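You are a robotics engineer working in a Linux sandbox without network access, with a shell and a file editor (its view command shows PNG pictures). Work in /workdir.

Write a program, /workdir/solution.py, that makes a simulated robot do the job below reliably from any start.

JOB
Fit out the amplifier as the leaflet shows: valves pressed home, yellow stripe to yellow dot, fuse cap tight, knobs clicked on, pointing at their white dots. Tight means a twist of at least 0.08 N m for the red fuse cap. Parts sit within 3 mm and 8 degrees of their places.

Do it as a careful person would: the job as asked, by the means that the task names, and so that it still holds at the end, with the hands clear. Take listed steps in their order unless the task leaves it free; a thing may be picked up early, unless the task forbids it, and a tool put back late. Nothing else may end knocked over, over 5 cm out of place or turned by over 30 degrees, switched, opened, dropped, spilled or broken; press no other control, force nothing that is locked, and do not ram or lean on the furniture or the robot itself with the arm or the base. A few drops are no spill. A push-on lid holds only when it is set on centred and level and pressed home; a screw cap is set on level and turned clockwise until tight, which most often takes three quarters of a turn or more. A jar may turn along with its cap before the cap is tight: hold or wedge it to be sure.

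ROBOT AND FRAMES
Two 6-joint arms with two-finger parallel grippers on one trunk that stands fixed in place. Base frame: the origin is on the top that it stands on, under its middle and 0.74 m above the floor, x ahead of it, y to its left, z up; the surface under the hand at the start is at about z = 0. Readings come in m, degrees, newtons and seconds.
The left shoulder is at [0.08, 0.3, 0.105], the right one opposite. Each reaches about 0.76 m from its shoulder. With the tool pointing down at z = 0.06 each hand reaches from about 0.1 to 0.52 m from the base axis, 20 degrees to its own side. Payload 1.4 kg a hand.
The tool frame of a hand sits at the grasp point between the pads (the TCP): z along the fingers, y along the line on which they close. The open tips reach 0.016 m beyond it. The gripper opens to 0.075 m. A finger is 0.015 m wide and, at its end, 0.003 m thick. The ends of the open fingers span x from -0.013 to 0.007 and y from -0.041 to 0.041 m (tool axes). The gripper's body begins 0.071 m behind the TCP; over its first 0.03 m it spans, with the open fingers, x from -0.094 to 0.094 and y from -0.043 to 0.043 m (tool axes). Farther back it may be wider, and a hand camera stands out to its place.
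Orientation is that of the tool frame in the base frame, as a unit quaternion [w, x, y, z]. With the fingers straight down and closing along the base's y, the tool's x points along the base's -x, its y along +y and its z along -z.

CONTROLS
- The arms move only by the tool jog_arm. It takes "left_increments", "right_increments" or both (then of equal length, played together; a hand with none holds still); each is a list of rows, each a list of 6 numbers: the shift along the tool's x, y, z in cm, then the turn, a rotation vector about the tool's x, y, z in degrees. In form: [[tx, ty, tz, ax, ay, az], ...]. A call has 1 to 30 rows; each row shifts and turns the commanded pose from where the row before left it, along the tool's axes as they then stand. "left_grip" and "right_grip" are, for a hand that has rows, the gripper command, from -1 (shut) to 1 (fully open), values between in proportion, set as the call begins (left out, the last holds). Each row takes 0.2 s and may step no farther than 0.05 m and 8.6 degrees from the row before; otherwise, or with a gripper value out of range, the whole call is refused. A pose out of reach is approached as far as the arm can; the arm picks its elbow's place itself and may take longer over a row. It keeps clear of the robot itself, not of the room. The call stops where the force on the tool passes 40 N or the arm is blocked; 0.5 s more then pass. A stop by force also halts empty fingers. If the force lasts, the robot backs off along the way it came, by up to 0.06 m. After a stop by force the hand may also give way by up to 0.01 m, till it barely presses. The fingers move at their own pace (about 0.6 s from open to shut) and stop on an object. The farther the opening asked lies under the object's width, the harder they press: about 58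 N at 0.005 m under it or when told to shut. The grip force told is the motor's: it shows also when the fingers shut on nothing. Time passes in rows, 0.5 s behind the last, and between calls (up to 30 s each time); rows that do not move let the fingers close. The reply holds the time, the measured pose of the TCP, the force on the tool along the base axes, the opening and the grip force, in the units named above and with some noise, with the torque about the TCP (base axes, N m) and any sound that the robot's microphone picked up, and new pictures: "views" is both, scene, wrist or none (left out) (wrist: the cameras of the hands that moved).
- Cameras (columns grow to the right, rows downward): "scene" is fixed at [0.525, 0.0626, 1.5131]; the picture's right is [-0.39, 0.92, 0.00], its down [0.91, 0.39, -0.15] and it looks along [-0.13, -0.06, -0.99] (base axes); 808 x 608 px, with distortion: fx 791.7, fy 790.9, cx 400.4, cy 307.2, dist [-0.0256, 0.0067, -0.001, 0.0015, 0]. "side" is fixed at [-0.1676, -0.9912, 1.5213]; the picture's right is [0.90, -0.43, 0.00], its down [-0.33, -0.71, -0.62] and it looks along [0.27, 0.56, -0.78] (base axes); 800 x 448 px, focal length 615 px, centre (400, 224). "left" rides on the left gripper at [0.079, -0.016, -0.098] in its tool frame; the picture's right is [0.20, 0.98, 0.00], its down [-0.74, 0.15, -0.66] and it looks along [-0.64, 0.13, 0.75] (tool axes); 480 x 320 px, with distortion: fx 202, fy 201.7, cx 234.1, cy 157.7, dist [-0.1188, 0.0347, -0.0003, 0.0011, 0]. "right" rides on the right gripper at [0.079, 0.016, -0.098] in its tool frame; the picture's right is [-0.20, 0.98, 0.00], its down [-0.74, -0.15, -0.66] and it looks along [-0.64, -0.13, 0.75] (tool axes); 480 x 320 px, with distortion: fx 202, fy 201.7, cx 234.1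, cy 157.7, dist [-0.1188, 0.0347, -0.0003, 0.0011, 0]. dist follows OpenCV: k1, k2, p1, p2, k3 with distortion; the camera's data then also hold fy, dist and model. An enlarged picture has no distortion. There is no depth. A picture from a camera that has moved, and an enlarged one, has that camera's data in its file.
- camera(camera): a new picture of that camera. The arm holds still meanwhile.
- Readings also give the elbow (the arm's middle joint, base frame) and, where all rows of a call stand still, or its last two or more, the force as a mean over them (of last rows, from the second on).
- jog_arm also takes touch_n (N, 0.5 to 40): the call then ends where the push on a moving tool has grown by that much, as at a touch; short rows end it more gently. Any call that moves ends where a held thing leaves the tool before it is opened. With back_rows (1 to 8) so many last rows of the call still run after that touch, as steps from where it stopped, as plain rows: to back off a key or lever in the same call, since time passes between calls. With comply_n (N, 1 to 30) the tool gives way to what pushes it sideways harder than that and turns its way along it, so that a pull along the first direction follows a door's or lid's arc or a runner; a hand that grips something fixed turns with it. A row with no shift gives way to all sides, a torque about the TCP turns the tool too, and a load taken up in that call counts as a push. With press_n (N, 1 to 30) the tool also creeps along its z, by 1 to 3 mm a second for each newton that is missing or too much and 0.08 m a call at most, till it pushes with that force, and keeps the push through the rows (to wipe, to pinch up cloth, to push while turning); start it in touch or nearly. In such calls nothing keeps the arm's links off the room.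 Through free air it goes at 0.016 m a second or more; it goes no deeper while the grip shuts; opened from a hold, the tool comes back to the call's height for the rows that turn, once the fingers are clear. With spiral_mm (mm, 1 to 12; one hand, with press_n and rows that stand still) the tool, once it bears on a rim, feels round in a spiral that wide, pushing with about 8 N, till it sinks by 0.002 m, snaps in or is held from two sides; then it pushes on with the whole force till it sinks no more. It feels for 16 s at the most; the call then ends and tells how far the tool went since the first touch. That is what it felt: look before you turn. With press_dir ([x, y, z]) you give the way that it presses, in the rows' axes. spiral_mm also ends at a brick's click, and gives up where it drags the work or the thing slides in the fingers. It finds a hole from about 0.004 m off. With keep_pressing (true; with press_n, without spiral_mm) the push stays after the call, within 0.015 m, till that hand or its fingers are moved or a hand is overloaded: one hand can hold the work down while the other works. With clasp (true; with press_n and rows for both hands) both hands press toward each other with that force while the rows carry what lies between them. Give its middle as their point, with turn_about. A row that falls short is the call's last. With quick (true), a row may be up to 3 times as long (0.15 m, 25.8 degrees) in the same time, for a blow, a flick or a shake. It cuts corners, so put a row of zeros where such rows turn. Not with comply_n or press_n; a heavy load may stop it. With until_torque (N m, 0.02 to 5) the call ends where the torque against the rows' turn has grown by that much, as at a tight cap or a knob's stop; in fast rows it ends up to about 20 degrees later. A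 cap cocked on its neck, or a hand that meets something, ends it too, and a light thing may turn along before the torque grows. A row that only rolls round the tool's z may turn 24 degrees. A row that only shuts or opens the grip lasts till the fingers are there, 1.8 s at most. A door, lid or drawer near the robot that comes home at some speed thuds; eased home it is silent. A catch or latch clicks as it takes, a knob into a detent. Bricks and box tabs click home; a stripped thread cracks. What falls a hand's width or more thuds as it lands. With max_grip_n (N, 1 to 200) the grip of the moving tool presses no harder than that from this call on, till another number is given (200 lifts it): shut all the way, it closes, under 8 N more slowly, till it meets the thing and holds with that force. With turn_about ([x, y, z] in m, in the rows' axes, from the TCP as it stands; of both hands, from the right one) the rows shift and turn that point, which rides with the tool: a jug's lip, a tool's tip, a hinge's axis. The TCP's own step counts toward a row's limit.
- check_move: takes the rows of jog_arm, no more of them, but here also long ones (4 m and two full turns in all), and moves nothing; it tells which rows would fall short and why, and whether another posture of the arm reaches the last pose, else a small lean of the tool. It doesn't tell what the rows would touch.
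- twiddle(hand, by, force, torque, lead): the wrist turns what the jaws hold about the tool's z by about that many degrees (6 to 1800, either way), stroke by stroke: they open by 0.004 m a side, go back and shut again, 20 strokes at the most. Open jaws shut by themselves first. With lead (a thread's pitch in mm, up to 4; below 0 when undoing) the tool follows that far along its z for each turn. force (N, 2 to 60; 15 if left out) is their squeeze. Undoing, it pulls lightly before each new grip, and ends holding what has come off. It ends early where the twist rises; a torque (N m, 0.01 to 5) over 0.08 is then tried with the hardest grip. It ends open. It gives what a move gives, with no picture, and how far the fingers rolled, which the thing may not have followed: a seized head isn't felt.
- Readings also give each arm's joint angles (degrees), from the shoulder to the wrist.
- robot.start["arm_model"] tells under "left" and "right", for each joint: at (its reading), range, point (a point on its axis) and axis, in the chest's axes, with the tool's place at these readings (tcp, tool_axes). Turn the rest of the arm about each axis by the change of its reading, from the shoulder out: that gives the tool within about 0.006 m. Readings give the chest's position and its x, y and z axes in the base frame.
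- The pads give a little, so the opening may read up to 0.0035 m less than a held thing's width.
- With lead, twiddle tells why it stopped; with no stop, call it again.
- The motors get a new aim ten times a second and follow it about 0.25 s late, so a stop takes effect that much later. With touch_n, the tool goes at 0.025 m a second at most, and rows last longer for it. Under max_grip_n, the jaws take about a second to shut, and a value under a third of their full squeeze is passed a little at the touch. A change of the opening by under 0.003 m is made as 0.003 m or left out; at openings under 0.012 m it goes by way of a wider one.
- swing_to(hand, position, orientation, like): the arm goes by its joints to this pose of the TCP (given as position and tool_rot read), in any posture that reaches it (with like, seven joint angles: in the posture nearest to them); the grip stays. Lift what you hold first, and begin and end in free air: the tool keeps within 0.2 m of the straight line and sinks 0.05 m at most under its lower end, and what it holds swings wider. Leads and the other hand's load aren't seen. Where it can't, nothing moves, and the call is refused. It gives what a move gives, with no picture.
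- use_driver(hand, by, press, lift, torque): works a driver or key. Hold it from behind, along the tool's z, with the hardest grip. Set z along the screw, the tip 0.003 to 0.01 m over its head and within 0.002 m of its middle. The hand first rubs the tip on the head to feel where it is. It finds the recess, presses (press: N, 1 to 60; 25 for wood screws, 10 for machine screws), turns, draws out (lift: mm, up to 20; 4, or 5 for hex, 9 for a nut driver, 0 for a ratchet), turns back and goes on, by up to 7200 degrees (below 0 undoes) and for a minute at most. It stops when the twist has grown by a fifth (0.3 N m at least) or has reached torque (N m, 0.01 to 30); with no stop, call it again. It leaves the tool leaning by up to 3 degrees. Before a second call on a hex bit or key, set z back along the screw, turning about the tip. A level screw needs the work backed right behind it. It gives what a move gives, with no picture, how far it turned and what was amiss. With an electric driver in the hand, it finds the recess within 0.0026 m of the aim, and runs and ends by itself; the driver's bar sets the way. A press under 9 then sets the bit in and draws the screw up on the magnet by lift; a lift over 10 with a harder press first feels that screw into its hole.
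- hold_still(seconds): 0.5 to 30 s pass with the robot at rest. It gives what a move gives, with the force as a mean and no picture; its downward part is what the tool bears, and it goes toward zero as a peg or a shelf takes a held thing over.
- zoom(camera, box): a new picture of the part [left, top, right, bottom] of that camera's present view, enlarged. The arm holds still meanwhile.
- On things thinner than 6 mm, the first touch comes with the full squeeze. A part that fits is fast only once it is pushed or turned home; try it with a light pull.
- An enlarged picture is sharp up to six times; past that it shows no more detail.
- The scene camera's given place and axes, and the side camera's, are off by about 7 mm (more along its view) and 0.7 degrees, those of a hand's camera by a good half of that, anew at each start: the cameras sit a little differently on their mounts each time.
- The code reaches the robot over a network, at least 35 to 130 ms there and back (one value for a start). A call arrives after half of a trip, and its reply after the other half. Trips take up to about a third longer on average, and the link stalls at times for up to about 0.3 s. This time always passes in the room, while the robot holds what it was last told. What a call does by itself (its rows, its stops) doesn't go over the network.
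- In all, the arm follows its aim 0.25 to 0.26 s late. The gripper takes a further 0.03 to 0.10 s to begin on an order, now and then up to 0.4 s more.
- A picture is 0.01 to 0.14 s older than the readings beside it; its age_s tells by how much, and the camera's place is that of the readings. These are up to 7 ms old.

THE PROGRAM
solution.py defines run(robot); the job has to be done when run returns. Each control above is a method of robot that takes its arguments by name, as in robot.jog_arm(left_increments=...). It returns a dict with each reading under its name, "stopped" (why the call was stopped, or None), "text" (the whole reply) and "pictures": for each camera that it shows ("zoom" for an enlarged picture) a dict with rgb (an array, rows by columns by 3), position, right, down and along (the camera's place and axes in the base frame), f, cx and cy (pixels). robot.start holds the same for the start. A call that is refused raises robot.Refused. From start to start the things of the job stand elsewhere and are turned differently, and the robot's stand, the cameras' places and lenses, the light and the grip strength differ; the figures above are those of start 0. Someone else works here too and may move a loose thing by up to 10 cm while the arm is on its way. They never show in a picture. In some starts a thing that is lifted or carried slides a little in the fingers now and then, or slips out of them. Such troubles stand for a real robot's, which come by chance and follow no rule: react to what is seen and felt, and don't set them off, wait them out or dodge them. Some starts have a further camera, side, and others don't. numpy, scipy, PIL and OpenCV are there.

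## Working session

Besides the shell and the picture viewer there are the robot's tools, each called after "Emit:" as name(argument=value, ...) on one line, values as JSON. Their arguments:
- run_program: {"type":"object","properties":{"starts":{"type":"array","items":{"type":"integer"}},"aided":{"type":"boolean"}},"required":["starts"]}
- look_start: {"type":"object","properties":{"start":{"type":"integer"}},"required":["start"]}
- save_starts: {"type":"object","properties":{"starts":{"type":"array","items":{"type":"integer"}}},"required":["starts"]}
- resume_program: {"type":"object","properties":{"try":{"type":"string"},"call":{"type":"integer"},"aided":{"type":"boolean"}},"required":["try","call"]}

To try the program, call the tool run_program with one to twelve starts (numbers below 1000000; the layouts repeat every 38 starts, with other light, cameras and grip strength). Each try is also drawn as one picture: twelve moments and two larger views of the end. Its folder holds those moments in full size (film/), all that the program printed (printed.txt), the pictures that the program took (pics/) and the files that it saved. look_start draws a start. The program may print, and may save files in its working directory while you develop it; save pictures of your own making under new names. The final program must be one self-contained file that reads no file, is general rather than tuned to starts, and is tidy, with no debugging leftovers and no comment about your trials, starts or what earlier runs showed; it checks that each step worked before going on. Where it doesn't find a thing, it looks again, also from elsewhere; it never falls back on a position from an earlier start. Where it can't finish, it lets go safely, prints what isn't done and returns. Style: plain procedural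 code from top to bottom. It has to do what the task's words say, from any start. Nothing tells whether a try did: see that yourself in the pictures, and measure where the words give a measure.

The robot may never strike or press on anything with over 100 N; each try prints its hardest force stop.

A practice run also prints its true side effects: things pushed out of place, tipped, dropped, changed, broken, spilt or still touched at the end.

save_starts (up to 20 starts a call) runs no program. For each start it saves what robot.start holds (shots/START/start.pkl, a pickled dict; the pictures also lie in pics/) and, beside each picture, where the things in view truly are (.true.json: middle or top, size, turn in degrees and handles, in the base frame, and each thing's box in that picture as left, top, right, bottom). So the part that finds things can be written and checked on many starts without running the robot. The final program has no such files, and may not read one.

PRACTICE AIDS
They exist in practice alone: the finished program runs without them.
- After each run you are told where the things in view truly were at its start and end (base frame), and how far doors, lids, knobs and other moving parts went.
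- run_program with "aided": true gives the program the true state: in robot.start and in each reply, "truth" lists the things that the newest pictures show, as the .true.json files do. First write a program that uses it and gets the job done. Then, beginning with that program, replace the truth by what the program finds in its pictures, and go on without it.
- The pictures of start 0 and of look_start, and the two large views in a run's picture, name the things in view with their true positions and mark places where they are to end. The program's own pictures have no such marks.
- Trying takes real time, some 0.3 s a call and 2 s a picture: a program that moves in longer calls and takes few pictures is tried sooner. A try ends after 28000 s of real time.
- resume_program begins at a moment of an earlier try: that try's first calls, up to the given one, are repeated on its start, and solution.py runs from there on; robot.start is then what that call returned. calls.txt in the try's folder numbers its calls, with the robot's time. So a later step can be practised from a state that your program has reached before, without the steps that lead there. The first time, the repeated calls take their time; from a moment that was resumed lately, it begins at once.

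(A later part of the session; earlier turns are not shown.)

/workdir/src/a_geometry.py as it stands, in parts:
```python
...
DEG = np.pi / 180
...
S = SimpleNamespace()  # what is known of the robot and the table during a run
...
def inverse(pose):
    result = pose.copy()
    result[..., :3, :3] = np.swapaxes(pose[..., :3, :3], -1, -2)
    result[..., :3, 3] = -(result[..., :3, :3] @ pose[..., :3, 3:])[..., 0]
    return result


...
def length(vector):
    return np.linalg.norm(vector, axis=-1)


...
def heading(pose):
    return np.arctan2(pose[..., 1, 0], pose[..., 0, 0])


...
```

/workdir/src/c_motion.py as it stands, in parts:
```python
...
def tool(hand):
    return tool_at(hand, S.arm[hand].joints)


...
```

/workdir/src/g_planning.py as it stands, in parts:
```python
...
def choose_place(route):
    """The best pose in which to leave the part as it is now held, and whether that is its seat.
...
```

```bash
cd /workdir; cat src/y_setup.py src/z_run.py dev/harness.py dev/full.py; cat tools/brief.sh tools/lg.sh tools/ov.py tools/res.sh tools/lib.py
```

```text
# ---------------------------------------------------------------- the job

PATIENCE = 7  # setbacks with one part before giving up


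def set_up(robot):
    S.robot, S.things, S.shunned, S.ghosts, S.random = robot, [], [], [], np.random.default_rng(0)
    S.lens, S.clicked, S.tight = robot.start["pictures"], False, False
    S.scene_pose = stated_pose(S.lens["scene"])
    S.arm = {hand: SimpleNamespace(errors=USUAL_ERRORS.copy(), sightings=[], held=None, asked=0.075, refuge=None,
                                   mount=inverse(read_pose(robot.start, hand))
                                   @ stated_pose(robot.start["pictures"][hand])) for hand in SIDE}
    take_in(robot.start)
    for arm in S.arm.values():
        arm.aim = arm.joints


def rise(hand):
    """Lift the hand from among the parts at the start and swing it out of the way."""
    aim = S.arm[hand].aim
    pose, swing = link_frames(hand, aim)[6], turn(2, aim[0])
    aims = []
    for share in np.linspace(0.2, 1, 5):
        raised = swing @ turn(1, -35 * DEG * share) @ inverse(swing) @ pose
        raised[:3, 3] = pose[:3, 3] + 0.13 * share * UP
        aims.append(nominal_joints(hand, raised)[0])
    send(hand, aims + [np.r_[aim[0], parked(hand)[1:]], parked(hand), parked(hand)])


def find_chassis():
    """Fix the frame: find the chassis and the leaflet, and locate the scene camera against the chassis."""
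    for swing in (125, 90, 60):
        view = look("scene")
        rough, _ = socket_pattern(view, shift([0.4, 0, 0]), 0.4, np.arange(0, 360, 2) * DEG)
        close = look("scene", corners(thing("chassis", rough)))
        pose = chassis_from(close, rough, 0.03)
        located = pose is not None and locate_camera(close, pose, (0.01, 0.7 * DEG))
        if located:
            S.chassis, S.scene_pose, view.pose = thing("chassis", pose), located[0], located[0]
            S.things, S.last_seen = [S.chassis, thing("leaflet", find_leaflet(view))], pose[:3, 3]
            return
        for hand in SIDE:
            park(hand, swing - 30)
    raise Setback("the amplifier is not to be seen")


def draw_back(hand):
    """Get a hand clear after a setback, and see whether it still holds its part."""
    arm = S.arm[hand]
    if arm.held:
        send(hand, [arm.aim] * 4)
        if not holds(hand, arm.route.width - 3 * MM):
            log('LOST', arm.held.kind)  # dev
            forget(arm.held)
            arm.held = None
    if arm.refuge is not None and length((tool(hand) - arm.refuge)[:3, 3]) > 6 * MM:
        refuge, arm.refuge = arm.refuge, None
        glide(hand, refuge)


def loose(kind):
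    return [item for item in S.things if item.kind == kind and not item.home]


def next_route(kind, seat):
    """A way to the seat for one of the loose parts of a kind, standing ones first."""
    inspect_new()
    if not loose(kind):
        survey([kind])
    for item in sorted(loose(kind), key=lambda item: lean(item.pose)):
        route = plan(item, seat)
        if route:
            log('=== leg', kind, route.hand, 'cost %.1f' % route.cost, 'at', middle(item) * 100, 'lean', round(lean(item.pose) / DEG), item.mark, 'tilt', round(np.arccos(-route.grip[2, 2]) / DEG), 'h', round(carry(route.grip, 7 * MM * UP)[2] * 1000), 'open', round(route.opening * 1000), 't', round(S.reply['t']))  # dev
            return route
    raise Setback(f"no {NAMES[kind]} can be reached")


def fitted(kind, seat):
    return next((item for item in S.things
                 if item.home and item.kind == kind and length((item.pose - seat)[:2, 3]) < 5 * MM), None)


def fit_part(kind, seat):
    """Bring one part of a kind to a seat, with new grips where needed and a new look round after each setback."""
    trouble, setbacks = None, 0
    for _ in range(24):
        try:
            if trouble:
                for hand in SIDE:
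                    draw_back(hand)
                survey([kind])
                trouble = None
            checkpoint('leg')  # dev
            holding = [arm.route for arm in S.arm.values() if arm.held]
            if holding:
                put_down(holding[0])
            elif not fitted(kind, seat):
                pick_up(next_route(kind, seat))
            elif kind == "cap" and not S.tight:
                screw_on(fitted(kind, seat))
            else:
                return
        except Setback as error:
            log('SETBACK', str(error)[:150])  # dev
            trouble, setbacks = error, setbacks + 1
            if setbacks > PATIENCE:
                raise
    raise Setback(f"no grip takes the {NAMES[kind]} to its seat")


def prepare():
    for hand in SIDE:
        rise(hand)
    find_chassis()
    for hand in SIDE:
        calibrate(hand)
        park(hand)
    checkpoint('cal')  # dev
    survey()


def withdraw(hand):
    """Put down what a hand still holds, and park it."""
    arm = S.arm[hand]
    for _ in range(4):
        try:
            draw_back(hand)
            if arm.held:
                arm.route.tries = max(arm.route.tries, 2)
                put_down(arm.route)
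            return park(hand)
        except Setback as trouble:
            print(trouble)


def run(robot):
    set_up(robot)
    steps = seats()
    try:
        prepare()
        while steps:
            kind, seat = steps[0]
            fit_part(kind, S.chassis.pose @ seat)
            steps.pop(0)
    except Setback as trouble:
        print(f"Stopped: {trouble}. Not fitted: {', '.join(NAMES[kind] for kind, _ in steps)}.")
    for hand in SIDE:
        withdraw(hand)


# ======== development harness (not in the final program)
import pickle, time, traceback, os, glob, re
np.set_printoptions(precision=1, suppress=True, linewidth=200)
LOG = open('log.txt', 'w')
def log(*a):
    print(re.sub(r'np\.float\d+|np\.', '', ' '.join(['[%d]' % getattr(S, 'calls', 0)] + [('%.2f' % x if isinstance(x, (float, np.floating)) else str(x)) for x in a])), file=LOG, flush=True)
WALL = {}; LIMIT = 2400
class Counted:
    def __init__(self, robot):
        self.robot, self.start, self.Refused = robot, robot.start, robot.Refused
    def __getattr__(self, name):
        def call(**k):
            S.calls += 1
            if S.reply['t'] > LIMIT if hasattr(S, 'reply') else 0: raise RuntimeError('time limit')
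            t0 = time.time(); r = getattr(self.robot, name)(**k)
            w = WALL.setdefault(name, [0, 0]); w[0] += 1; w[1] += time.time() - t0
            if r.get('truth'):
                S.truth = r['truth']
                for t in S.truth:
                    if 'chassis' in t['name']: S.true_chassis = t
            if r.get('stopped') or r.get('heard') not in (None, 'snap'): log('  !!', name, r.get('stopped'), r.get('heard'))
            return r
        return call
def checkpoint(name):
    pickle.dump({k: v for k, v in vars(S).items() if k != 'robot'}, open(f'ck_{S.calls}.pkl', 'wb'))
def restore(robot, path):
    vars(S).update(pickle.load(open('/workdir/' + path, 'rb')))
    S.robot = Counted(robot)
TRUE_NAME = {'tall':'tall v','fat':'fat v','short':'short v','can':'screen','knob':'knob','cap':'fuse cap','large block':'large','small block':'small','fuse':'cartr'}
def snap(it, view):
    w = SimpleNamespace(**vars(view)); w.rgb = view.rgb.astype(np.uint8); w.colours = {}
    os.makedirs('v', exist_ok=True)
    pickle.dump((w, it.kind, it.pose, [(o.kind, o.pose) for o in solid_things(it) if length(o.pose[:3, 3] - it.pose[:3, 3]) > .008 or o.kind != it.kind], getattr(S, 'truth', None)), open('v/%d.pkl' % S.calls, 'wb'))
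def versus(it, view=None):
    if view: snap(it, view)
    if not getattr(S, 'truth', None) or not hasattr(S, 'true_chassis'): return ''
    c = S.true_chassis; F = S.chassis.pose @ inverse(shift([*c['centre'][:2], 0]) @ turn(2, c['yaw'] * DEG))
    mine = carry(it.pose, [0, 0, (HEIGHT[it.kind] - .013 * (it.kind in VALVES)) / 2])
    T = [t for t in S.truth if TRUE_NAME[it.kind] in t['name']]
    if not T: return '| no truth'
    t = min(T, key=lambda t: length(carry(F, np.array(t['centre'])) - mine))
    s = '| err %s lean %.0f/%.0f' % ((mine - carry(F, np.array(t['centre']))) * 1000, lean(it.pose) / DEG, t['tilt'])
    if it.kind in MARKED and lean(it.pose) < .2: s += ' spin %.0f' % (wrap(heading(it.pose) - heading(F) - (t['yaw'] + (90 if it.kind == 'knob' else -90)) * DEG) / DEG)
    return s
def keep(name, o):
    pickle.dump(o, open(name + '.pkl', 'wb'))
PATIENCE = 4
def work(kinds=PARTS):
    try:
        for kind, seat in seats():
            if kind in kinds:
                fit_part(kind, S.chassis.pose @ seat)
    except Setback as e: print('GAVE UP', e); log('GAVE UP', e)
    for hand in SIDE: withdraw(hand)
def begin(robot):
    S.calls = 0; set_up(Counted(robot)); S.truth = robot.start.get('truth')
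    for t in S.truth or []:
        if 'chassis' in t['name']: S.true_chassis = t
def guarded(f):
    t0 = time.process_time()
    try: f()
    except Exception:
        log(traceback.format_exc()); print(traceback.format_exc()[-300:])
    checkpoint('end'); log('END t', S.reply['t'], 'cpu', time.process_time() - t0, {k: (n, round(w)) for k, (n, w) in WALL.items()})
def run(robot):
    begin(robot)
    guarded(lambda: (prepare(), work()))
#!/bin/sh
# brief.sh <run folder> [from] [to]: one line per leg, plus anything unusual
python3 - "$@" <<'PY'
import sys,re
a=int(sys.argv[2]) if len(sys.argv)>2 else 0;b=int(sys.argv[3]) if len(sys.argv)>3 else 1e9
out=[];n=0;taps=0;last=None
for l in open(f'/workdir/runs/{sys.argv[1]}/log.txt'):
    m=re.match(r'\[(\d+)\] (.*)',l)
    if not m:
        if not l.startswith(' ') and l.strip(): out.append('\n'+l.strip()[:150])
        continue
    n=int(m[1]);t=re.sub(r' +',' ',re.sub(r'[()]','',m[2])).strip().replace('[ ','[').replace(' ]',']');w=t.split()
    if not a<=n<=b: continue
    if w[0]=='tap': taps+=1;continue
    if taps: out.append(f' T{taps}');taps=0
    if w[0]=='===': out.append(f'\n{n} {w[2]} {w[3][0]} c{w[5]} '+re.sub(r'.*lean (\d+) (\w)\w+ tilt (\d+) h (\S+) open \d+ t (\d+)',r'L\1\2 g\3/\4 t\5',t))
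    elif w[0]=='reach': out.append(f' r{w[3][1:]}')
    elif w[0]=='hold': out.append(f' h{w[1][1:]}'+(f'/{w[2][1:]}SLID' if 'SLID' in t else ''))
    elif w[0]=='put': out.append(' >'+re.sub(r'.* (\S+)\] lean (\d+) tilt (\d+)',r'z\1 L\2 g\3',t).replace('. ',' ').replace(' L0',''))
    elif w[0]=='felt': out.append(' f'+re.search(r'(\S+)\]',t)[1])
    elif w[0]=='sink': out.append(f' s{w[2]}'*(float(w[2])>=9)+'!'*('snap' in t))
    elif w[0]=='seated': out.append(f' OK{w[1][1:]} dz'+re.search(r'\[\S+ \S+ (\S+)',t)[1]+(' sp'+re.search(r'\[.*? (\S+)\]',t)[1] if 'spin' in t else ''))
    elif w[0]=='inspect': out.append(f' i:{w[1][:2]}{w[2]}'+re.search(r'\] \d?(\.\d+)',t)[1]+re.search(r'(exact|rough|unseen)',t)[1][0])
    elif w[0]=='scan':
        s=' scan:'+w[1][0]+'-'+','.join(re.findall(r"'(\w\w)",t))
        if not out or out[-1]!=s and not(w[1]!='scene' and out[-1].startswith(' scan:') and out[-1][8:]==s[8:]): out.append(s)
    elif w[0]=='turned': out.append(f' {w[1]}' if w[2]!='0' else '')
    elif w[0]=='block': out.append(f' b{w[1][1:]}')
    elif w[0] in('spin','relaxed','change','resync','lag'): pass
    else: out.append(f'\n   {n} {t[:130]}')
print(''.join(out))
PY
#!/bin/sh
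# lg.sh <run folder> [from call] [to call]: the log, shortened
awk -v a=${2:-0} -v b=${3:-99999} '/^\[[0-9]+\]/{n=substr($1,2)+0} n>=a&&n<=b' /workdir/runs/$1/log.txt | grep -v '^  File\|^    ' | sed 's/  */ /g; s/\[ /[/g; s/ \]/]/g; s/<run_path>.//; s/[()]//g' | cut -c1-${W:-170}
# ov.py <run folder> calls...: draw the fits that were saved at these calls
exec(open('/workdir/tools/lib.py').read());ims=[]
for c in sys.argv[2:]:
    v,kind,pose,others,_=pickle.load(open(f'runs/{sys.argv[1]}/v/{c}.pkl','rb'));v.rgb=v.rgb.astype(np.float32)
    im=drawn(v,[thing(kind,pose)],[thing(*o) for o in others],(450,300));cv2.putText(im,c+' '+kind,(3,15),0,.5,(255,255,0),2);ims.append(im)
sheet(ims,min(4,len(ims)))
#!/bin/sh
# res.sh <run folder> <call> [code]: build a program that goes on from that checkpoint
cd /workdir
cat > dev/_res.py <<EOT
def run(robot):
    restore(robot, 'runs/$1/ck_$2.pkl'); S.truth = robot.start.get('truth') or S.truth
    guarded(lambda: (${3:-work()}))
EOT
tools/build.sh _res
# offline access to the program's modules
import glob,pickle,sys,os,time
for f in sorted(glob.glob('/workdir/src/[a-z]_*.py')): exec(compile(open(f).read(),f,'exec'))
np.set_printoptions(precision=2,suppress=True,linewidth=170)
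def fake(start): set_up(SimpleNamespace(start=start))
def drawn(view,items,others=(),size=None,crop=None):
    im=view.rgb.astype(np.uint8);K=2;im=cv2.resize(im,None,fx=K,fy=K,interpolation=cv2.INTER_CUBIC)
    for it in items:
        P=edge_profiles(view,it,2*MM,others)[0]
        for u in (project(view,P) if len(P) else []): cv2.circle(im,tuple(np.rint((u+.5)*K-.5).astype(int)),1,(0,255,0),-1)
    if crop is not None:
        u=project(view,middle(items[0]));w=int(crop*view.f/length(middle(items[0])-view.pose[:3,3])*K);im=cv2.getRectSubPix(im,(w,w),tuple(map(float,u*K)))
    return im if size is None else cv2.resize(im,size,interpolation=cv2.INTER_AREA)
def sheet(ims,cols,name='view/a.png'):
    ims=list(ims)+[ims[0]*0]*(-len(ims)%cols);cv2.imwrite('/workdir/'+name,np.vstack([np.hstack(ims[k:k+cols]) for k in range(0,len(ims),cols)])[...,::-1])
def log(*a): print(*a)
def versus(it,view=None): return ''
def checkpoint(n): pass
```

```bash
cd /workdir; tools/brief.sh 033_start44; ls runs/033_start44 | head -50; ls runs/033_start44/film
```

```text
 scan:s- i:ta2.66u i:ta2.62e i:ta2.67e i:ta1.64e i:sh1.64e i:fa3.56u i:ca1.71u i:kn1.67e i:sh2.58u i:kn1.69e i:kn1.66e i:fu1.65u i:ca1.73u i:ca1.24u scan:s-ca scan:l- i:ca1.27u scan:r- i:ca1.10u scan:r-ca scan:l- i:ca1.43u
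199 tall l c0.1 L0e g10/38 t307 r.65 h.66 >z66 g8 h.63 f-0.4 T1 s9 s20 s25! OK.63 dz0.5 sp0.9
232 tall l c6.2 L91e g67/54 t352 r.67 h.78 >z18 g67 h.73 b.23 T1 i:ta1.66e
257 tall l c0.4 L0e g20/52 t391 r.68 h.65 >z66 g18 h.64 f-0.6 T1 s9 s20 s25! OK.67 dz0.5 sp-1.
301 tall l c7.3 L91u g67/54 t446 r.68 h.72 >z18 g67 h.69 b.24 T1 i:ta1.67u
327 tall l c0.6 L0u g20/52 t496 r.68 h.68 >z18 g18 h.67 b.26 T1 i:ta2.61e
364 tall l c0.4 L0e g20/38 t542 r.68 h.67 >z18 g17 h.68 b.25 T1
395 tall l c0.4 L0e g20/38 t578 r.60 h.67 >z66 g19 h.64 f-0.9 T2 s9 s20 s25! OK.66 dz1.5 sp-1.2
433 tall l c8.0 L94e g90/11 t633 r.69 h.70 >z17.1 L92 g88 h.67 i:ta2.68r
462 tall r c4.8 L92r g56/55 t691 r.65 h.65 >z18 g52 h.65 b.25 T1 i:ta1.66e
491 tall r c0.1 L0e g10/38 t738 r.67 h.73 >z66 g10 h.74 f0.3 T1 s9 s20 s25! OK.60 dz2. sp-0.
525 fat l c6.7 L98u g148/60 t786 r.55 h.69 >z30.2 L98 g147 h.67 i:fa4.63u
569 fat r c4.0 L97u g56/57 t853 r.43 h.52 >z18 g59 h.48 b.20 T1 i:fa1.50e
599 fat r c0.1 L0e g10/56 t904 r.52 h.54 >z66 g9 h.55 f-0. T1 s9 s20 s25! OK.56 dz1.5 sp-2.
640 short l c0.1 L0e g0/38 t951 r.18
   645 SETBACK the short valve is not where it was
   650 gone short 0.14 0.89 | err [-15.5 -43.1 6.5] lean 0/96 spin -84
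   650 gone can 0.06 4.27 | err [162.8 372.5 17.5] lean 0/0 scan:s-ca i:sh2.63e
655 short l c4.8 L94e g56/41 t980 r.71 h.74 >z18 g57 h.74 b.28 T1 i:sh1.67e
686 short l c0.1 L0e g0/38 t1023 r.66 h.66 >z66 g0 h.66 f-0.4 T1 s9 s20 s25! OK.61 dz2.4 sp-0.
721 short r c8.1 L98u g56/41 t1069 r.74 h.54 >z18 g57 h.54 b.31 T5 i:sh1.70e
762 short r c0.2 L0e g10/38 t1143 r.71 h.72 >z66 g10 h.76 f0.5 T1 s9 s20 s25! OK.72 dz0.1 sp-0.
802 can l c0.4 L0u g20/67 t1192 r.71 h.65 >z52 g20 h.72 T5 OK.71 dz-0.3
   838 gone small block 0.76 7.09 | no truth
   839 gone fuse 0.29 0.62 | err [-3.3 4.6 -0.] lean 0/0 scan:s- i:ca1.19u i:fu1.64u scan:s-ca scan:r- i:ca1.15u scan:r-ca scan:l- i:ca1.35u
916 can l c0.5 L0u g20/52 t1309 r.28
   919 SETBACK the screening can is not where it was
   924 gone can 0.05 1.59 | err [-54.8 147. -34.5] lean 0/0 scan:s- i:ca1.11u scan:s-ca scan:r- i:ca1.25u scan:l- i:ca1.20u scan:r- i:ca1.09u scan:l-ca scan:l- i:ca1.14u scan:r- i:ca1.20u scan:r- i:ca1.05u scan:r-ca scan:r- i:ca1.10u scan:l- i:ca1.08u scan:l-ca scan:s-ca scan:r- i:ca1.20u scan:l- i:ca1.14u scan:r- i:ca1.21u scan:l- i:ca1.07u scan:r- i:ca1.25u scan:r- i:ca1.10u scan:l-ca scan:r- i:ca1.15u scan:l-ca scan:r- i:ca1.14u scan:r-ca
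   1533 SETBACK no screening can can be reached scan:s-ca scan:l- i:ca1.11u scan:r-ca scan:l- i:ca1.42u
1582 can l c0.8 L0u g20/52 t1970 r.21
   1585 SETBACK the screening can is not where it was
   1589 gone can 0.14 5.05 | err [19.9 28.8 -0.5] lean 0/0 scan:s-ca scan:l- i:ca1.13u scan:l- i:ca1.14u scan:l- i:ca1.36u
1629 can l c1.4 L0u g32/67 t2040 r.26
   1635 SETBACK the screening can is not where it was
   1641 gone can 0.09 1.15 | err [31.1 -102.8 -0.5] lean 0/0 scan:s-ca scan:l- i:ca1.15u scan:r- i:ca1.17u scan:l- i:ca1.14u scan:r-ca scan:r- i:ca1.19u scan:l-ca scan:l- i:ca1.12u scan:r- i:ca1.14u scan:l- i:ca1.10u scan:l-ca scan:l- i:ca1.07u scan:l-ca scan:l- i:ca1.07u scan:r- i:ca1.21u scan:l-ca scan:s- i:ca1.30u scan:s-ca scan:r- i:ca1.20u scan:l- i:ca1.15u scan:r-ca
   1989 Traceback most recent call last:
RuntimeError: time limit
   1989 END t 2401.50 cpu 351.17 {'jog_arm': 869, 1295, 'zoom': 1075, 431, 'swing_to': 44, 20}
calls.txt
ck_1211.pkl
ck_1582.pkl
ck_1629.pkl
ck_1929.pkl
ck_1989.pkl
ck_199.pkl
ck_212.pkl
ck_232.pkl
ck_244.pkl
ck_255.pkl
ck_273.pkl
ck_301.pkl
ck_312.pkl
ck_325.pkl
ck_351.pkl
ck_360.pkl
ck_380.pkl
ck_395.pkl
ck_413.pkl
ck_433.pkl
ck_447.pkl
ck_457.pkl
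ck_478.pkl
ck_489.pkl
ck_506.pkl
ck_525.pkl
ck_551.pkl
ck_561.pkl
ck_584.pkl
ck_597.pkl
ck_619.pkl
ck_640.pkl
ck_655.pkl
ck_670.pkl
ck_684.pkl
ck_69.pkl
ck_699.pkl
ck_721.pkl
ck_739.pkl
ck_760.pkl
ck_779.pkl
ck_802.pkl
ck_819.pkl
ck_835.pkl
film
film.png
log.txt
pics
printed.txt
00_0s.png
01_50s.png
02_106s.png
03_223s.png
04_359s.png
05_556s.png
06_763s.png
07_941s.png
08_1165s.png
09_1589s.png
10_1962s.png
11_2402s.png
```

View /workdir/runs/033_start44/film.png

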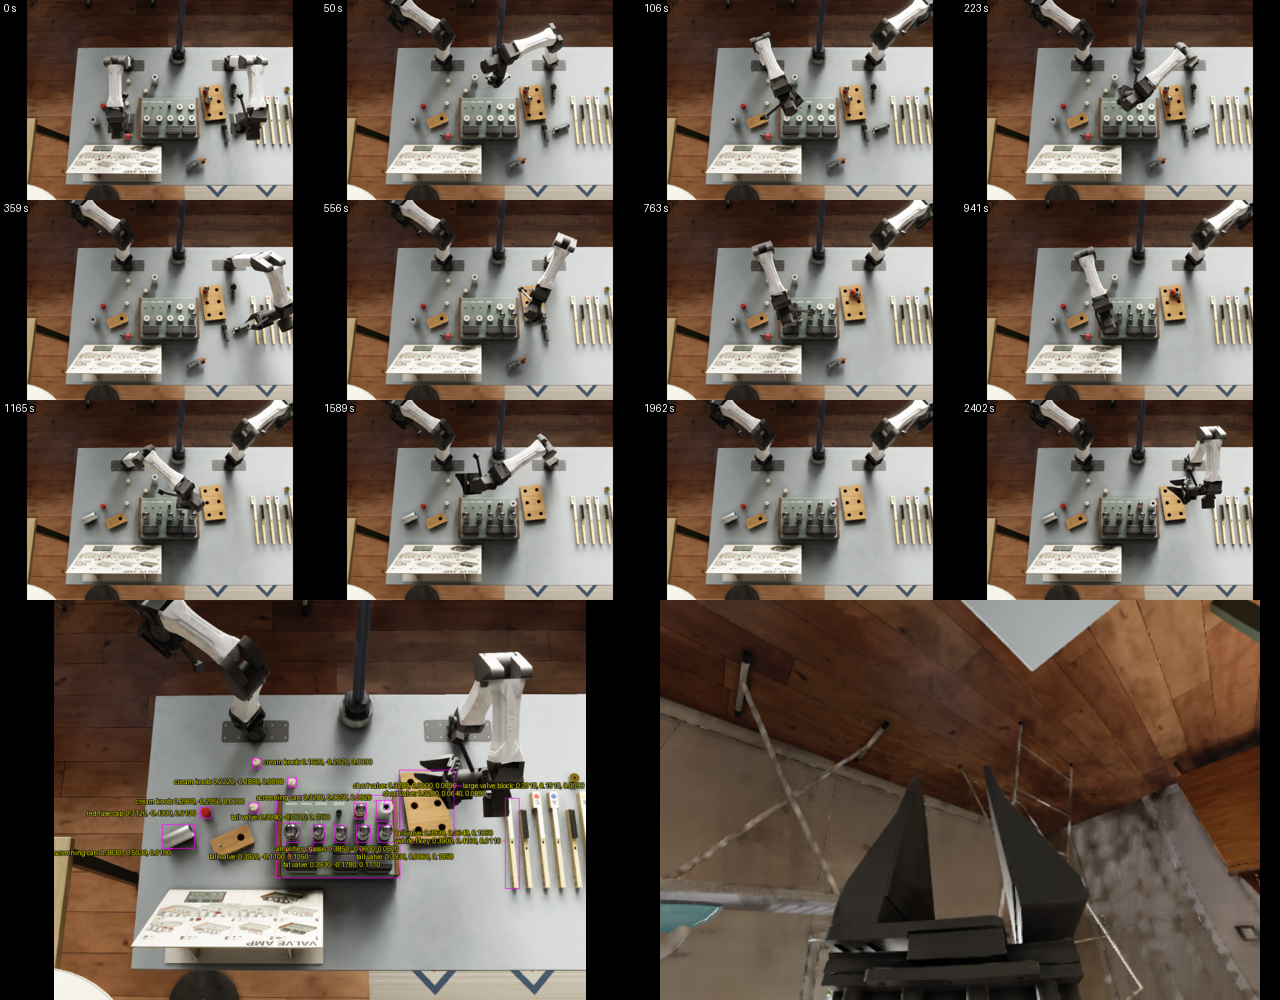

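```bash
cd /workdir; ls runs/033_start44/pics | head -5; ls runs/033_start44/pics | wc -l; ls runs/033_start44/v | sort -n | head -30 | tr '\n' ' '; python3 - <<'E'
import pickle,glob,re
exec(open('/workdir/tools/lib.py').read())
last=None
for f in sorted(glob.glob('runs/033_start44/v/*.pkl'),key=lambda f:int(re.findall(r'\d+',f)[-1])):
    v,kind,pose,o,T=pickle.load(open(f,'rb'))
    s=[(np.round(t['centre'],3).tolist(),round(t['tilt'])) for t in T or [] if 'screen' in t['name'] and t['centre'][1]<-0.3]
    if s and s!=last: print(f,s); last=s
E
head -c 600 runs/033_start44/calls.txt; ls data
```

```text
000_left.json
000_left.png
000_right.json
000_right.png
000_scene.json
2158
88.pkl 94.pkl 98.pkl 100.pkl 102.pkl 108.pkl 110.pkl 112.pkl 118.pkl 123.pkl 127.pkl 129.pkl 131.pkl 133.pkl 166.pkl 177.pkl 199.pkl 202.pkl 212.pkl 215.pkl 232.pkl 235.pkl 244.pkl 246.pkl 247.pkl 257.pkl 260.pkl 273.pkl 276.pkl 301.pkl runs/033_start44/v/88.pkl [([0.403, -0.465, 0.04], 0)]
runs/033_start44/v/743.pkl [([0.387, -0.476, 0.041], 5)]
runs/033_start44/v/762.pkl [([0.383, -0.503, 0.019], 90)]
1 5.8 s jog_arm
2 11.5 s jog_arm
3 11.6 s zoom
4 11.8 s zoom
5 18.1 s jog_arm
6 23.9 s jog_arm
7 24.7 s swing_to
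8 24.7 s zoom
9 26.6 s jog_arm
10 26.7 s zoom
11 28.8 s jog_arm
12 28.8 s zoom
13 31.3 s jog_arm
14 31.3 s zoom
15 33.4 s jog_arm
16 33.5 s zoom
17 35.8 s jog_arm
18 35.8 s zoom
19 37.7 s jog_arm
20 38.5 s swing_to
21 38.5 s zoom
22 40.7 s jog_arm
23 40.8 s zoom
24 44.4 s jog_arm
25 44.4 s zoom
26 49.8 s jog_arm
27 49.9 s zoom
28 53.5 s jog_arm
29 53.6 s zoom
30 55.6 s jog_arm
31 55.6 s zoom
32 57.6 s jog_arm
33 57.7 s zoom
34 59.5 s jog_arm
35 59.6 s zoom
36 66.4 s jog_arm
37 68.5 close3.pkl
survey0.pkl
survey1.pkl
survey10.pkl
survey11.pkl
survey12.pkl
survey2.pkl
survey3.pkl
survey4.pkl
survey5.pkl
survey6.pkl
survey7.pkl
survey8.pkl
survey9.pkl
things38.pkl
things39.pkl
things40.pkl
things41.pkl
things42.pkl
things43.pkl
things44.pkl
things45.pkl
things46.pkl
things47.pkl
things48.pkl
things49.pkl
```

```bash
cd /workdir; tools/lg.sh 033_start44 69 199 | grep -v resync; python3 tools/ov.py 033_start44 112 131 133 166 177 650 743 | tail -3; ls runs/033_start44/v | sort -n | tr '\n' ' ' | cut -c1-1500
```

```text
[83] scan scene ca76 ta70 ca69 kn68 ta67 ca67 fa65 fu62 sh61 kn60 ta58 kn56 sh71 ta64 missing []
[88] inspect tall 2 [0.66] 0.66 unseen 0.12, 0.07, -81 | err [-1.7 1.1 -0.4] lean 91/92
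[94] inspect tall 2 [0.62] 0.62 exact 0.14, 0.48, 48 | err [-1.3 -0.9 0.6] lean 91/92
[98] inspect tall 2 [0.67] 0.67 exact 0.34, 0.39, 57 | err [-0.7 -0.2 -0.2] lean 94/92
[100] inspect tall 1 [0.64, 0.33, 0.32] 0.64 exact 1.0, 0.66, 89 | err [-1.3 -0. -0.] lean 0/0 spin -0
[102] inspect short 1 [0.31, 0.64, 0.41] 0.64 exact 0.99, 0.42, 90 | err [-1.3 0.4 -0.5] lean 0/0 spin 1
[108] inspect fat 3 [0.56] 0.56 unseen 0.01, 0.04, -91 | err [-1.4 -1.3 0.9] lean 98/98
[110] inspect can 1 [0.71] 0.71 unseen 0 | err [-3. -1. -0.5] lean 0/0
[112] inspect knob 1 [0.67] 0.67 exact 1.6, 0.47, -7 | err [-2.8 -1.1 -0.] lean 0/0 spin -1
[118] inspect short 2 [0.59] 0.58 unseen 0.06, 0.32, 108 | err [0.5 0.2 -1.9] lean 98/96
[123] inspect knob 1 [0.69] 0.69 exact 1.58, 0.47, -130 | err [-1.5 -0.9 -0.] lean 0/0 spin 1
[127] inspect knob 1 [0.66] 0.66 exact 1.43, 0.47, -61 | err [-0.3 -0.5 -0.] lean 0/0 spin 1
[129] inspect fuse 1 [0.65] 0.65 unseen 0 | err [-1.3 -2.4 -0.] lean 0/0
[131] inspect cap 1 [0.73] 0.73 unseen 0 | err [-0.4 -1.8 -0.] lean 0/0
[133] inspect can 1 [0.24] 0.24 unseen 0 | err [-1.4 -0.6 -0.5] lean 0/0
[142] scan scene missing ['can']
[154] scan right missing ['can']
[164] scan left ca48 missing []
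[166] inspect can 1 [0.13] 0.27 unseen 0 | err [383.8 232.8 -0.5] lean 0/0
[174] scan right ca51 missing []
[177] inspect can 1 [0.08] 0.10 unseen 0 | err [-29.6 164.1 17.5] lean 0/0
[186] scan right missing ['can']
[197] scan left ca48 missing []
[199] inspect can 1 [0.24] 0.43 unseen 0 | err [162.8 372.5 17.5] lean 0/0
[199] === leg tall left cost 0.1 at [29.5 16.9 6.3] lean 0 exact tilt 10 h 38 open 43 t 307
88.pkl 94.pkl 98.pkl 100.pkl 102.pkl 108.pkl 110.pkl 112.pkl 118.pkl 123.pkl 127.pkl 129.pkl 131.pkl 133.pkl 166.pkl 177.pkl 199.pkl 202.pkl 212.pkl 215.pkl 232.pkl 235.pkl 244.pkl 246.pkl 247.pkl 257.pkl 260.pkl 273.pkl 276.pkl 301.pkl 304.pkl 312.pkl 315.pkl 316.pkl 327.pkl 330.pkl 351.pkl 353.pkl 354.pkl 364.pkl 367.pkl 380.pkl 382.pkl 383.pkl 398.pkl 413.pkl 415.pkl 433.pkl 437.pkl 447.pkl 449.pkl 462.pkl 465.pkl 478.pkl 481.pkl 482.pkl 491.pkl 494.pkl 506.pkl 508.pkl 525.pkl 530.pkl 551.pkl 554.pkl 569.pkl 574.pkl 584.pkl 587.pkl 588.pkl 599.pkl 602.pkl 619.pkl 621.pkl 640.pkl 645.pkl 655.pkl 658.pkl 670.pkl 672.pkl 673.pkl 686.pkl 689.pkl 699.pkl 701.pkl 721.pkl 727.pkl 739.pkl 743.pkl 744.pkl 762.pkl 765.pkl 779.pkl 782.pkl 802.pkl 809.pkl 819.pkl 821.pkl 835.pkl 845.pkl 848.pkl 885.pkl 916.pkl 919.pkl 928.pkl 944.pkl 958.pkl 967.pkl 1003.pkl 1014.pkl 1027.pkl 1089.pkl 1098.pkl 1232.pkl 1242.pkl 1254.pkl 1267.pkl 1277.pkl 1287.pkl 1306.pkl 1330.pkl 1565.pkl 1582.pkl 1585.pkl 1608.pkl 1618.pkl 1629.pkl 1635.pkl 1666.pkl 1680.pkl 1693.pkl 1713.pkl 1740.pkl 1749.pkl 1764.pkl 1776.pkl 1825.pkl 1838.pkl 1937.pkl 1956.pkl 1968.pkl Traceback (most recent call last):
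  File "/workdir/tools/ov.py", line 4, in <module>
    v,kind,pose,others,_=pickle.load(open(f'runs/{sys.argv[1]}/v/{c}.pkl','rb'));v.rgb=v.rgb.astype(np.float32)
                                     ~~~~^^^^^^^^^^^^^^^^^^^^^^^^^^^^^^^^^^^^^^
FileNotFoundError: [Errno 2] No such file or directory: 'runs/033_start44/v/650.pkl'
```

```bash
cd /workdir; python3 tools/ov.py 033_start44 110 133 166 199 645 743 727 744 | tail -3
```

```text
(no output)
```

View /workdir/view/a.png

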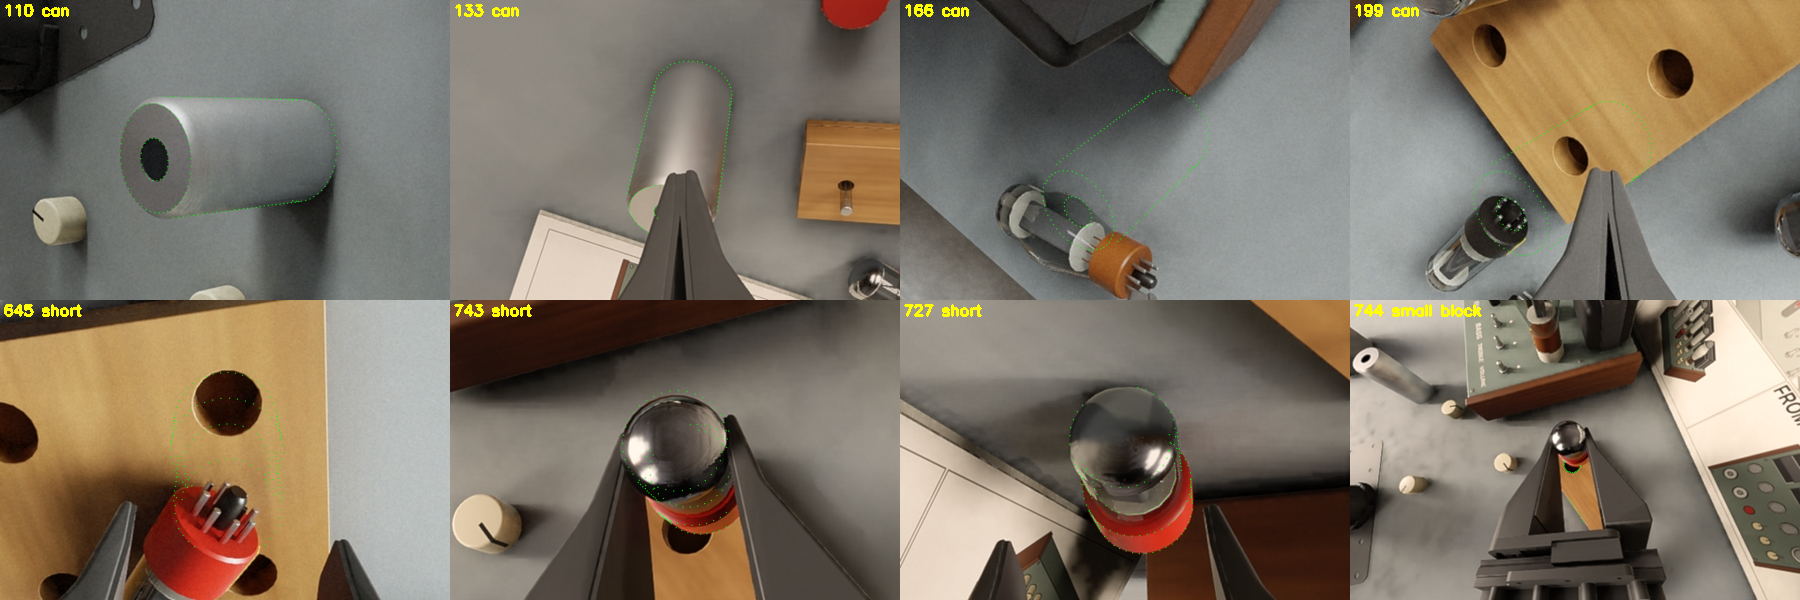

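```bash
cd /workdir; cat > tools/hist.py <<'E'
# hist.py <run folder> [name part]: when the true places of things changed
import pickle,glob,re
exec(open('/workdir/tools/lib.py').read())
last={};want=sys.argv[2] if len(sys.argv)>2 else ''
for f in sorted(glob.glob(f'runs/{sys.argv[1]}/v/*.pkl'),key=lambda f:int(re.findall(r'\d+',f)[-1])):
    T=pickle.load(open(f,'rb'))[4]
    for t in T or []:
        if want not in t['name']: continue
        k=t['name'];c=np.array(t['centre']);seen=last.setdefault(k,[])
        if not any(length(c-p)<.003 and abs(t['tilt']-q)<4 for p,q in seen):
            seen.append((c,t['tilt']));print(re.findall(r'\d+',f)[-1],k,np.round(c*1000).astype(int),round(t['tilt']),round(t['yaw']))
E
python3 tools/hist.py 033_start44 short; python3 tools/hist.py 033_start44 small;  python3 - <<'E'
import pickle
exec(open('/workdir/tools/lib.py').read())
T=pickle.load(open('runs/033_start44/v/645.pkl','rb'))[4]
for t in T: print(t)
E
```

```text
88 short valve [225 150  41] 0 -84
88 short valve [ 482 -292   16] 96 -41
327 short valve [240 199  34] 96 1
670 short valve [241 200  53] 96 1
672 short valve [367 166  61] 1 -180
686 short valve [359 169  41] 0 -180
699 short valve [360 168  57] 0 -180
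701 short valve [331  65 109] 0 -91
721 short valve [328  64  89] 0 -91
739 short valve [ 483 -292   32] 96 -30
743 short valve [ 392 -317   79] 6 -104
762 short valve [ 384 -334   41] 0 -101
779 short valve [ 384 -334   61] 0 -101
782 short valve [328  -2 105] 1 -90
802 short valve [328   0  89] 1 -90
123 small valve block [ 395 -345    9] 0 -67
762 small valve block [ 397 -352    9] 0 -65
{'name': 'amplifier chassis', 'centre': [0.385, -0.06, 0.052], 'size': [0.328, 0.224, 0.104], 'yaw': -90.0, 'tilt': 0, 'foot_top_z': [0.0, 0.104]}
{'name': 'screening can', 'centre': [0.403, -0.465, 0.04], 'size': [0.039, 0.037, 0.079], 'yaw': -57.0, 'tilt': 0, 'foot_top_z': [0.0, 0.079]}
{'name': 'screening can', 'centre': [0.162, -0.136, 0.04], 'size': [0.039, 0.037, 0.079], 'yaw': -124.0, 'tilt': 0, 'foot_top_z': [0.0, 0.079]}
{'name': 'cartridge fuse', 'centre': [0.408, -0.375, 0.02], 'size': [0.006, 0.006, 0.032], 'yaw': -66.0, 'tilt': 0, 'foot_top_z': [0.004, 0.036]}
{'name': 'tall valve', 'centre': [0.394, -0.052, 0.105], 'size': [0.032, 0.032, 0.104], 'yaw': -95.0, 'tilt': 2, 'foot_top_z': [0.053, 0.158]}
{'name': 'tall valve', 'centre': [0.393, 0.064, 0.105], 'size': [0.032, 0.032, 0.104], 'yaw': -89.0, 'tilt': 1, 'foot_top_z': [0.053, 0.157]}
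{'name': 'tall valve', 'centre': [0.393, 0.006, 0.105], 'size': [0.032, 0.032, 0.104], 'yaw': -91.0, 'tilt': 1, 'foot_top_z': [0.053, 0.157]}
{'name': 'tall valve', 'centre': [0.392, -0.11, 0.105], 'size': [0.032, 0.032, 0.104], 'yaw': -92.0, 'tilt': 0, 'foot_top_z': [0.053, 0.157]}
{'name': 'fat valve', 'centre': [0.393, -0.178, 0.111], 'size': [0.044, 0.044, 0.115], 'yaw': -92.0, 'tilt': 2, 'foot_top_z': [0.053, 0.169]}
{'name': 'short valve', 'centre': [0.24, 0.199, 0.034], 'size': [0.032, 0.032, 0.071], 'yaw': 1.0, 'tilt': 96, 'foot_top_z': [0.012, 0.056]}
{'name': 'short valve', 'centre': [0.482, -0.292, 0.016], 'size': [0.032, 0.032, 0.071], 'yaw': -41.0, 'tilt': 96, 'foot_top_z': [-0.006, 0.037]}
{'name': 'red fuse cap', 'centre': [0.312, -0.43, 0.013], 'size': [0.025, 0.025, 0.026], 'yaw': -45.0, 'tilt': 0, 'foot_top_z': [0.0, 0.026]}
{'name': 'cream knob', 'centre': [0.222, -0.189, 0.009], 'size': [0.024, 0.024, 0.018], 'yaw': -96.0, 'tilt': 0, 'foot_top_z': [0.0, 0.018]}
{'name': 'cream knob', 'centre': [0.296, -0.295, 0.009], 'size': [0.024, 0.024, 0.018], 'yaw': -152.0, 'tilt': 0, 'foot_top_z': [0.0, 0.018]}
{'name': 'cream knob', 'centre': [0.162, -0.292, 0.009], 'size': [0.024, 0.024, 0.018], 'yaw': 138.0, 'tilt': 0, 'foot_top_z': [0.0, 0.018]}
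{'name': 'large valve block', 'centre': [0.291, 0.191, 0.009], 'size': [0.12, 0.2, 0.018], 'yaw': -84.0, 'tilt': 0, 'foot_top_z': [0.0, 0.018]}
```

```bash
cd /workdir; tools/lg.sh 033_start44 301 330; sed -n 301,327p runs/033_start44/calls.txt | tr '\n' ';'; ls runs/033_start44/pics | sed -n 1,20p | tr '\n' ' '; for c in 304 312 315 316 327; do python3 - <<E
import pickle
import numpy as np
exec(open('/workdir/tools/lib.py').read())
T=pickle.load(open('runs/033_start44/v/$c.pkl','rb'))[4]
print($c,[(t['name'][:5],t['centre'],t['tilt']) for t in T if 'valve' in t['name'] and t['centre'][1]>.1])
E
done
```

```text
[301] seated 0.67 [-0.2 -0. 0.5 0. 0. -1.] 1.0, 0.59, -1 | err [-1.8 -0. 0.5] lean 0/1 spin 0
[301] === leg tall left cost 7.3 at [23.4 32. 1.4] lean 91 unseen tilt 67 h 54 open 43 t 446
[304] reach tall left 0.68 [-0.5 -1. -0.] | err [-2.2 0. -0.4] lean 91/92
[312] hold 0.72 0.73 apart 0.7 moved [-0.1 0.6 -0.3] [-0.2 0.3 -0.1] w 27.5 | err [-2.2 -0.4 -0.9] lean 91/91
[312] spin unseen 0.17, 0.88, 125
[312] put tall [364.5 177.1 18.] lean 0 tilt 67
[314] resync left [0. -0.1 0.5 -1. 0.3 -0.] [-0.1 -0.1 0.2 -0.5 0.4 -0.1]
[315] hold 0.69 0.72 apart 1.5 moved [0.2 0.5 0.1] [-0.1 -0. -0.4] w 27.5 | err [0.9 1.3 0.5] lean 0/1 spin -50
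[315] spin rough 0.85, 0.19, 78
[316] block 0.24 0.59 [0.2 -0.4 -0.] | err [-0.9 -0.6 -0.] lean 0/0
[321] tap 14 [0. 0.] [-3.9 2.4 -0.5] [0.3, 0.0, 2.5]
[322] sink 0 2.50 [0.5 -0. -0.7] [0.2, -0.8, 2.1] 
[327] inspect tall 1 [0.67, 0.36, 0.54] 0.67 unseen 0.43, 0.29, -22 | err [-1.9 -0.5 -0.] lean 0/0 spin -124
[327] === leg tall left cost 0.6 at [35.8 18.1 6.3] lean 0 unseen tilt 20 h 52 open 43 t 496
[330] reach tall left 0.68 [1. 1.9 0.] | err [-1. 1.4 -0.] lean 0/0 spin -124
301 445.7 s zoom;302 452.1 s jog_arm;303 453.1 s jog_arm;304 453.1 s zoom;305 454.2 s jog_arm;306 455.0 s jog_arm;307 455.9 s jog_arm;308 457.0 s jog_arm;309 458.4 s jog_arm;310 459.4 s jog_arm;311 460.3 s jog_arm;312 460.4 s zoom;313 468.4 s jog_arm;314 469.2 s swing_to;315 469.2 s zoom;316 469.4 s zoom;317 476.0 s jog_arm;318 481.2 s jog_arm;319 481.9 s jog_arm;320 482.7 s jog_arm;321 485.9 s jog_arm;322 487.2 s jog_arm;323 488.4 s jog_arm;324 489.3 s jog_arm;325 491.5 s jog_arm;326 495.9 s jog_arm;327 495.9 s zoom;000_left.json 000_left.png 000_right.json 000_right.png 000_scene.json 000_scene.png 000_side.json 000_side.png 005_zoom.json 005_zoom.png 006_zoom.json 006_zoom.png 012_zoom.json 012_zoom.png 014_zoom.json 014_zoom.png 016_zoom.json 016_zoom.png 019_zoom.json 019_zoom.png 304 [('tall ', [0.229, 0.31, 0.015], 92), ('tall ', [0.463, 0.248, 0.015], 92), ('short', [0.225, 0.15, 0.041], 0), ('large', [0.291, 0.191, 0.009], 0)]
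312 [('tall ', [0.23, 0.31, 0.035], 91), ('tall ', [0.463, 0.248, 0.015], 92), ('short', [0.225, 0.15, 0.041], 0), ('large', [0.291, 0.191, 0.009], 0)]
315 [('tall ', [0.361, 0.165, 0.075], 1), ('tall ', [0.463, 0.248, 0.015], 92), ('short', [0.225, 0.15, 0.041], 0), ('large', [0.291, 0.191, 0.009], 0)]
316 [('tall ', [0.361, 0.165, 0.075], 1), ('tall ', [0.463, 0.248, 0.015], 92), ('short', [0.225, 0.15, 0.041], 0), ('large', [0.291, 0.191, 0.009], 0)]
327 [('tall ', [0.359, 0.17, 0.057], 0), ('tall ', [0.463, 0.248, 0.015], 92), ('short', [0.24, 0.199, 0.034], 96), ('large', [0.291, 0.191, 0.009], 0)]
```

```bash
cd /workdir; export OMP_NUM_THREADS=1 OPENBLAS_NUM_THREADS=1; python3 - <<'E'
import pickle
exec(open('/workdir/tools/lib.py').read())
vars(S).update(pickle.load(open('runs/033_start44/ck_312.pkl','rb')))
v,kind,pose,_,_=pickle.load(open('runs/033_start44/v/315.pkl','rb'))
print('joints',v.joints/DEG)
arm=S.arm['left'];arm.joints=v.joints;arm.aim=v.joints
arm.hold=inverse(tool('left'))@pose
print(heading(pose)/DEG)
vars(S).update(pickle.load(open('runs/033_start44/ck_312.pkl','rb')))
arm=S.arm['left'];r=arm.route;r.tries+=1
p,s=choose_place(r);print(p[:3,3],heading(p)/DEG, arm.held.mark)
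E
awk '{d=$2-p; p=$2; if ($4=="jog_arm" && d>6.6) print $1,d}' runs/033_start44/calls.txt | wc -l
```

```text
joints [-49.24  -4.31  42.73  21.22  64.04 -54.68]
67.056490382323
[0.36 0.18 0.02] 66.8709503314189 unseen
50
```

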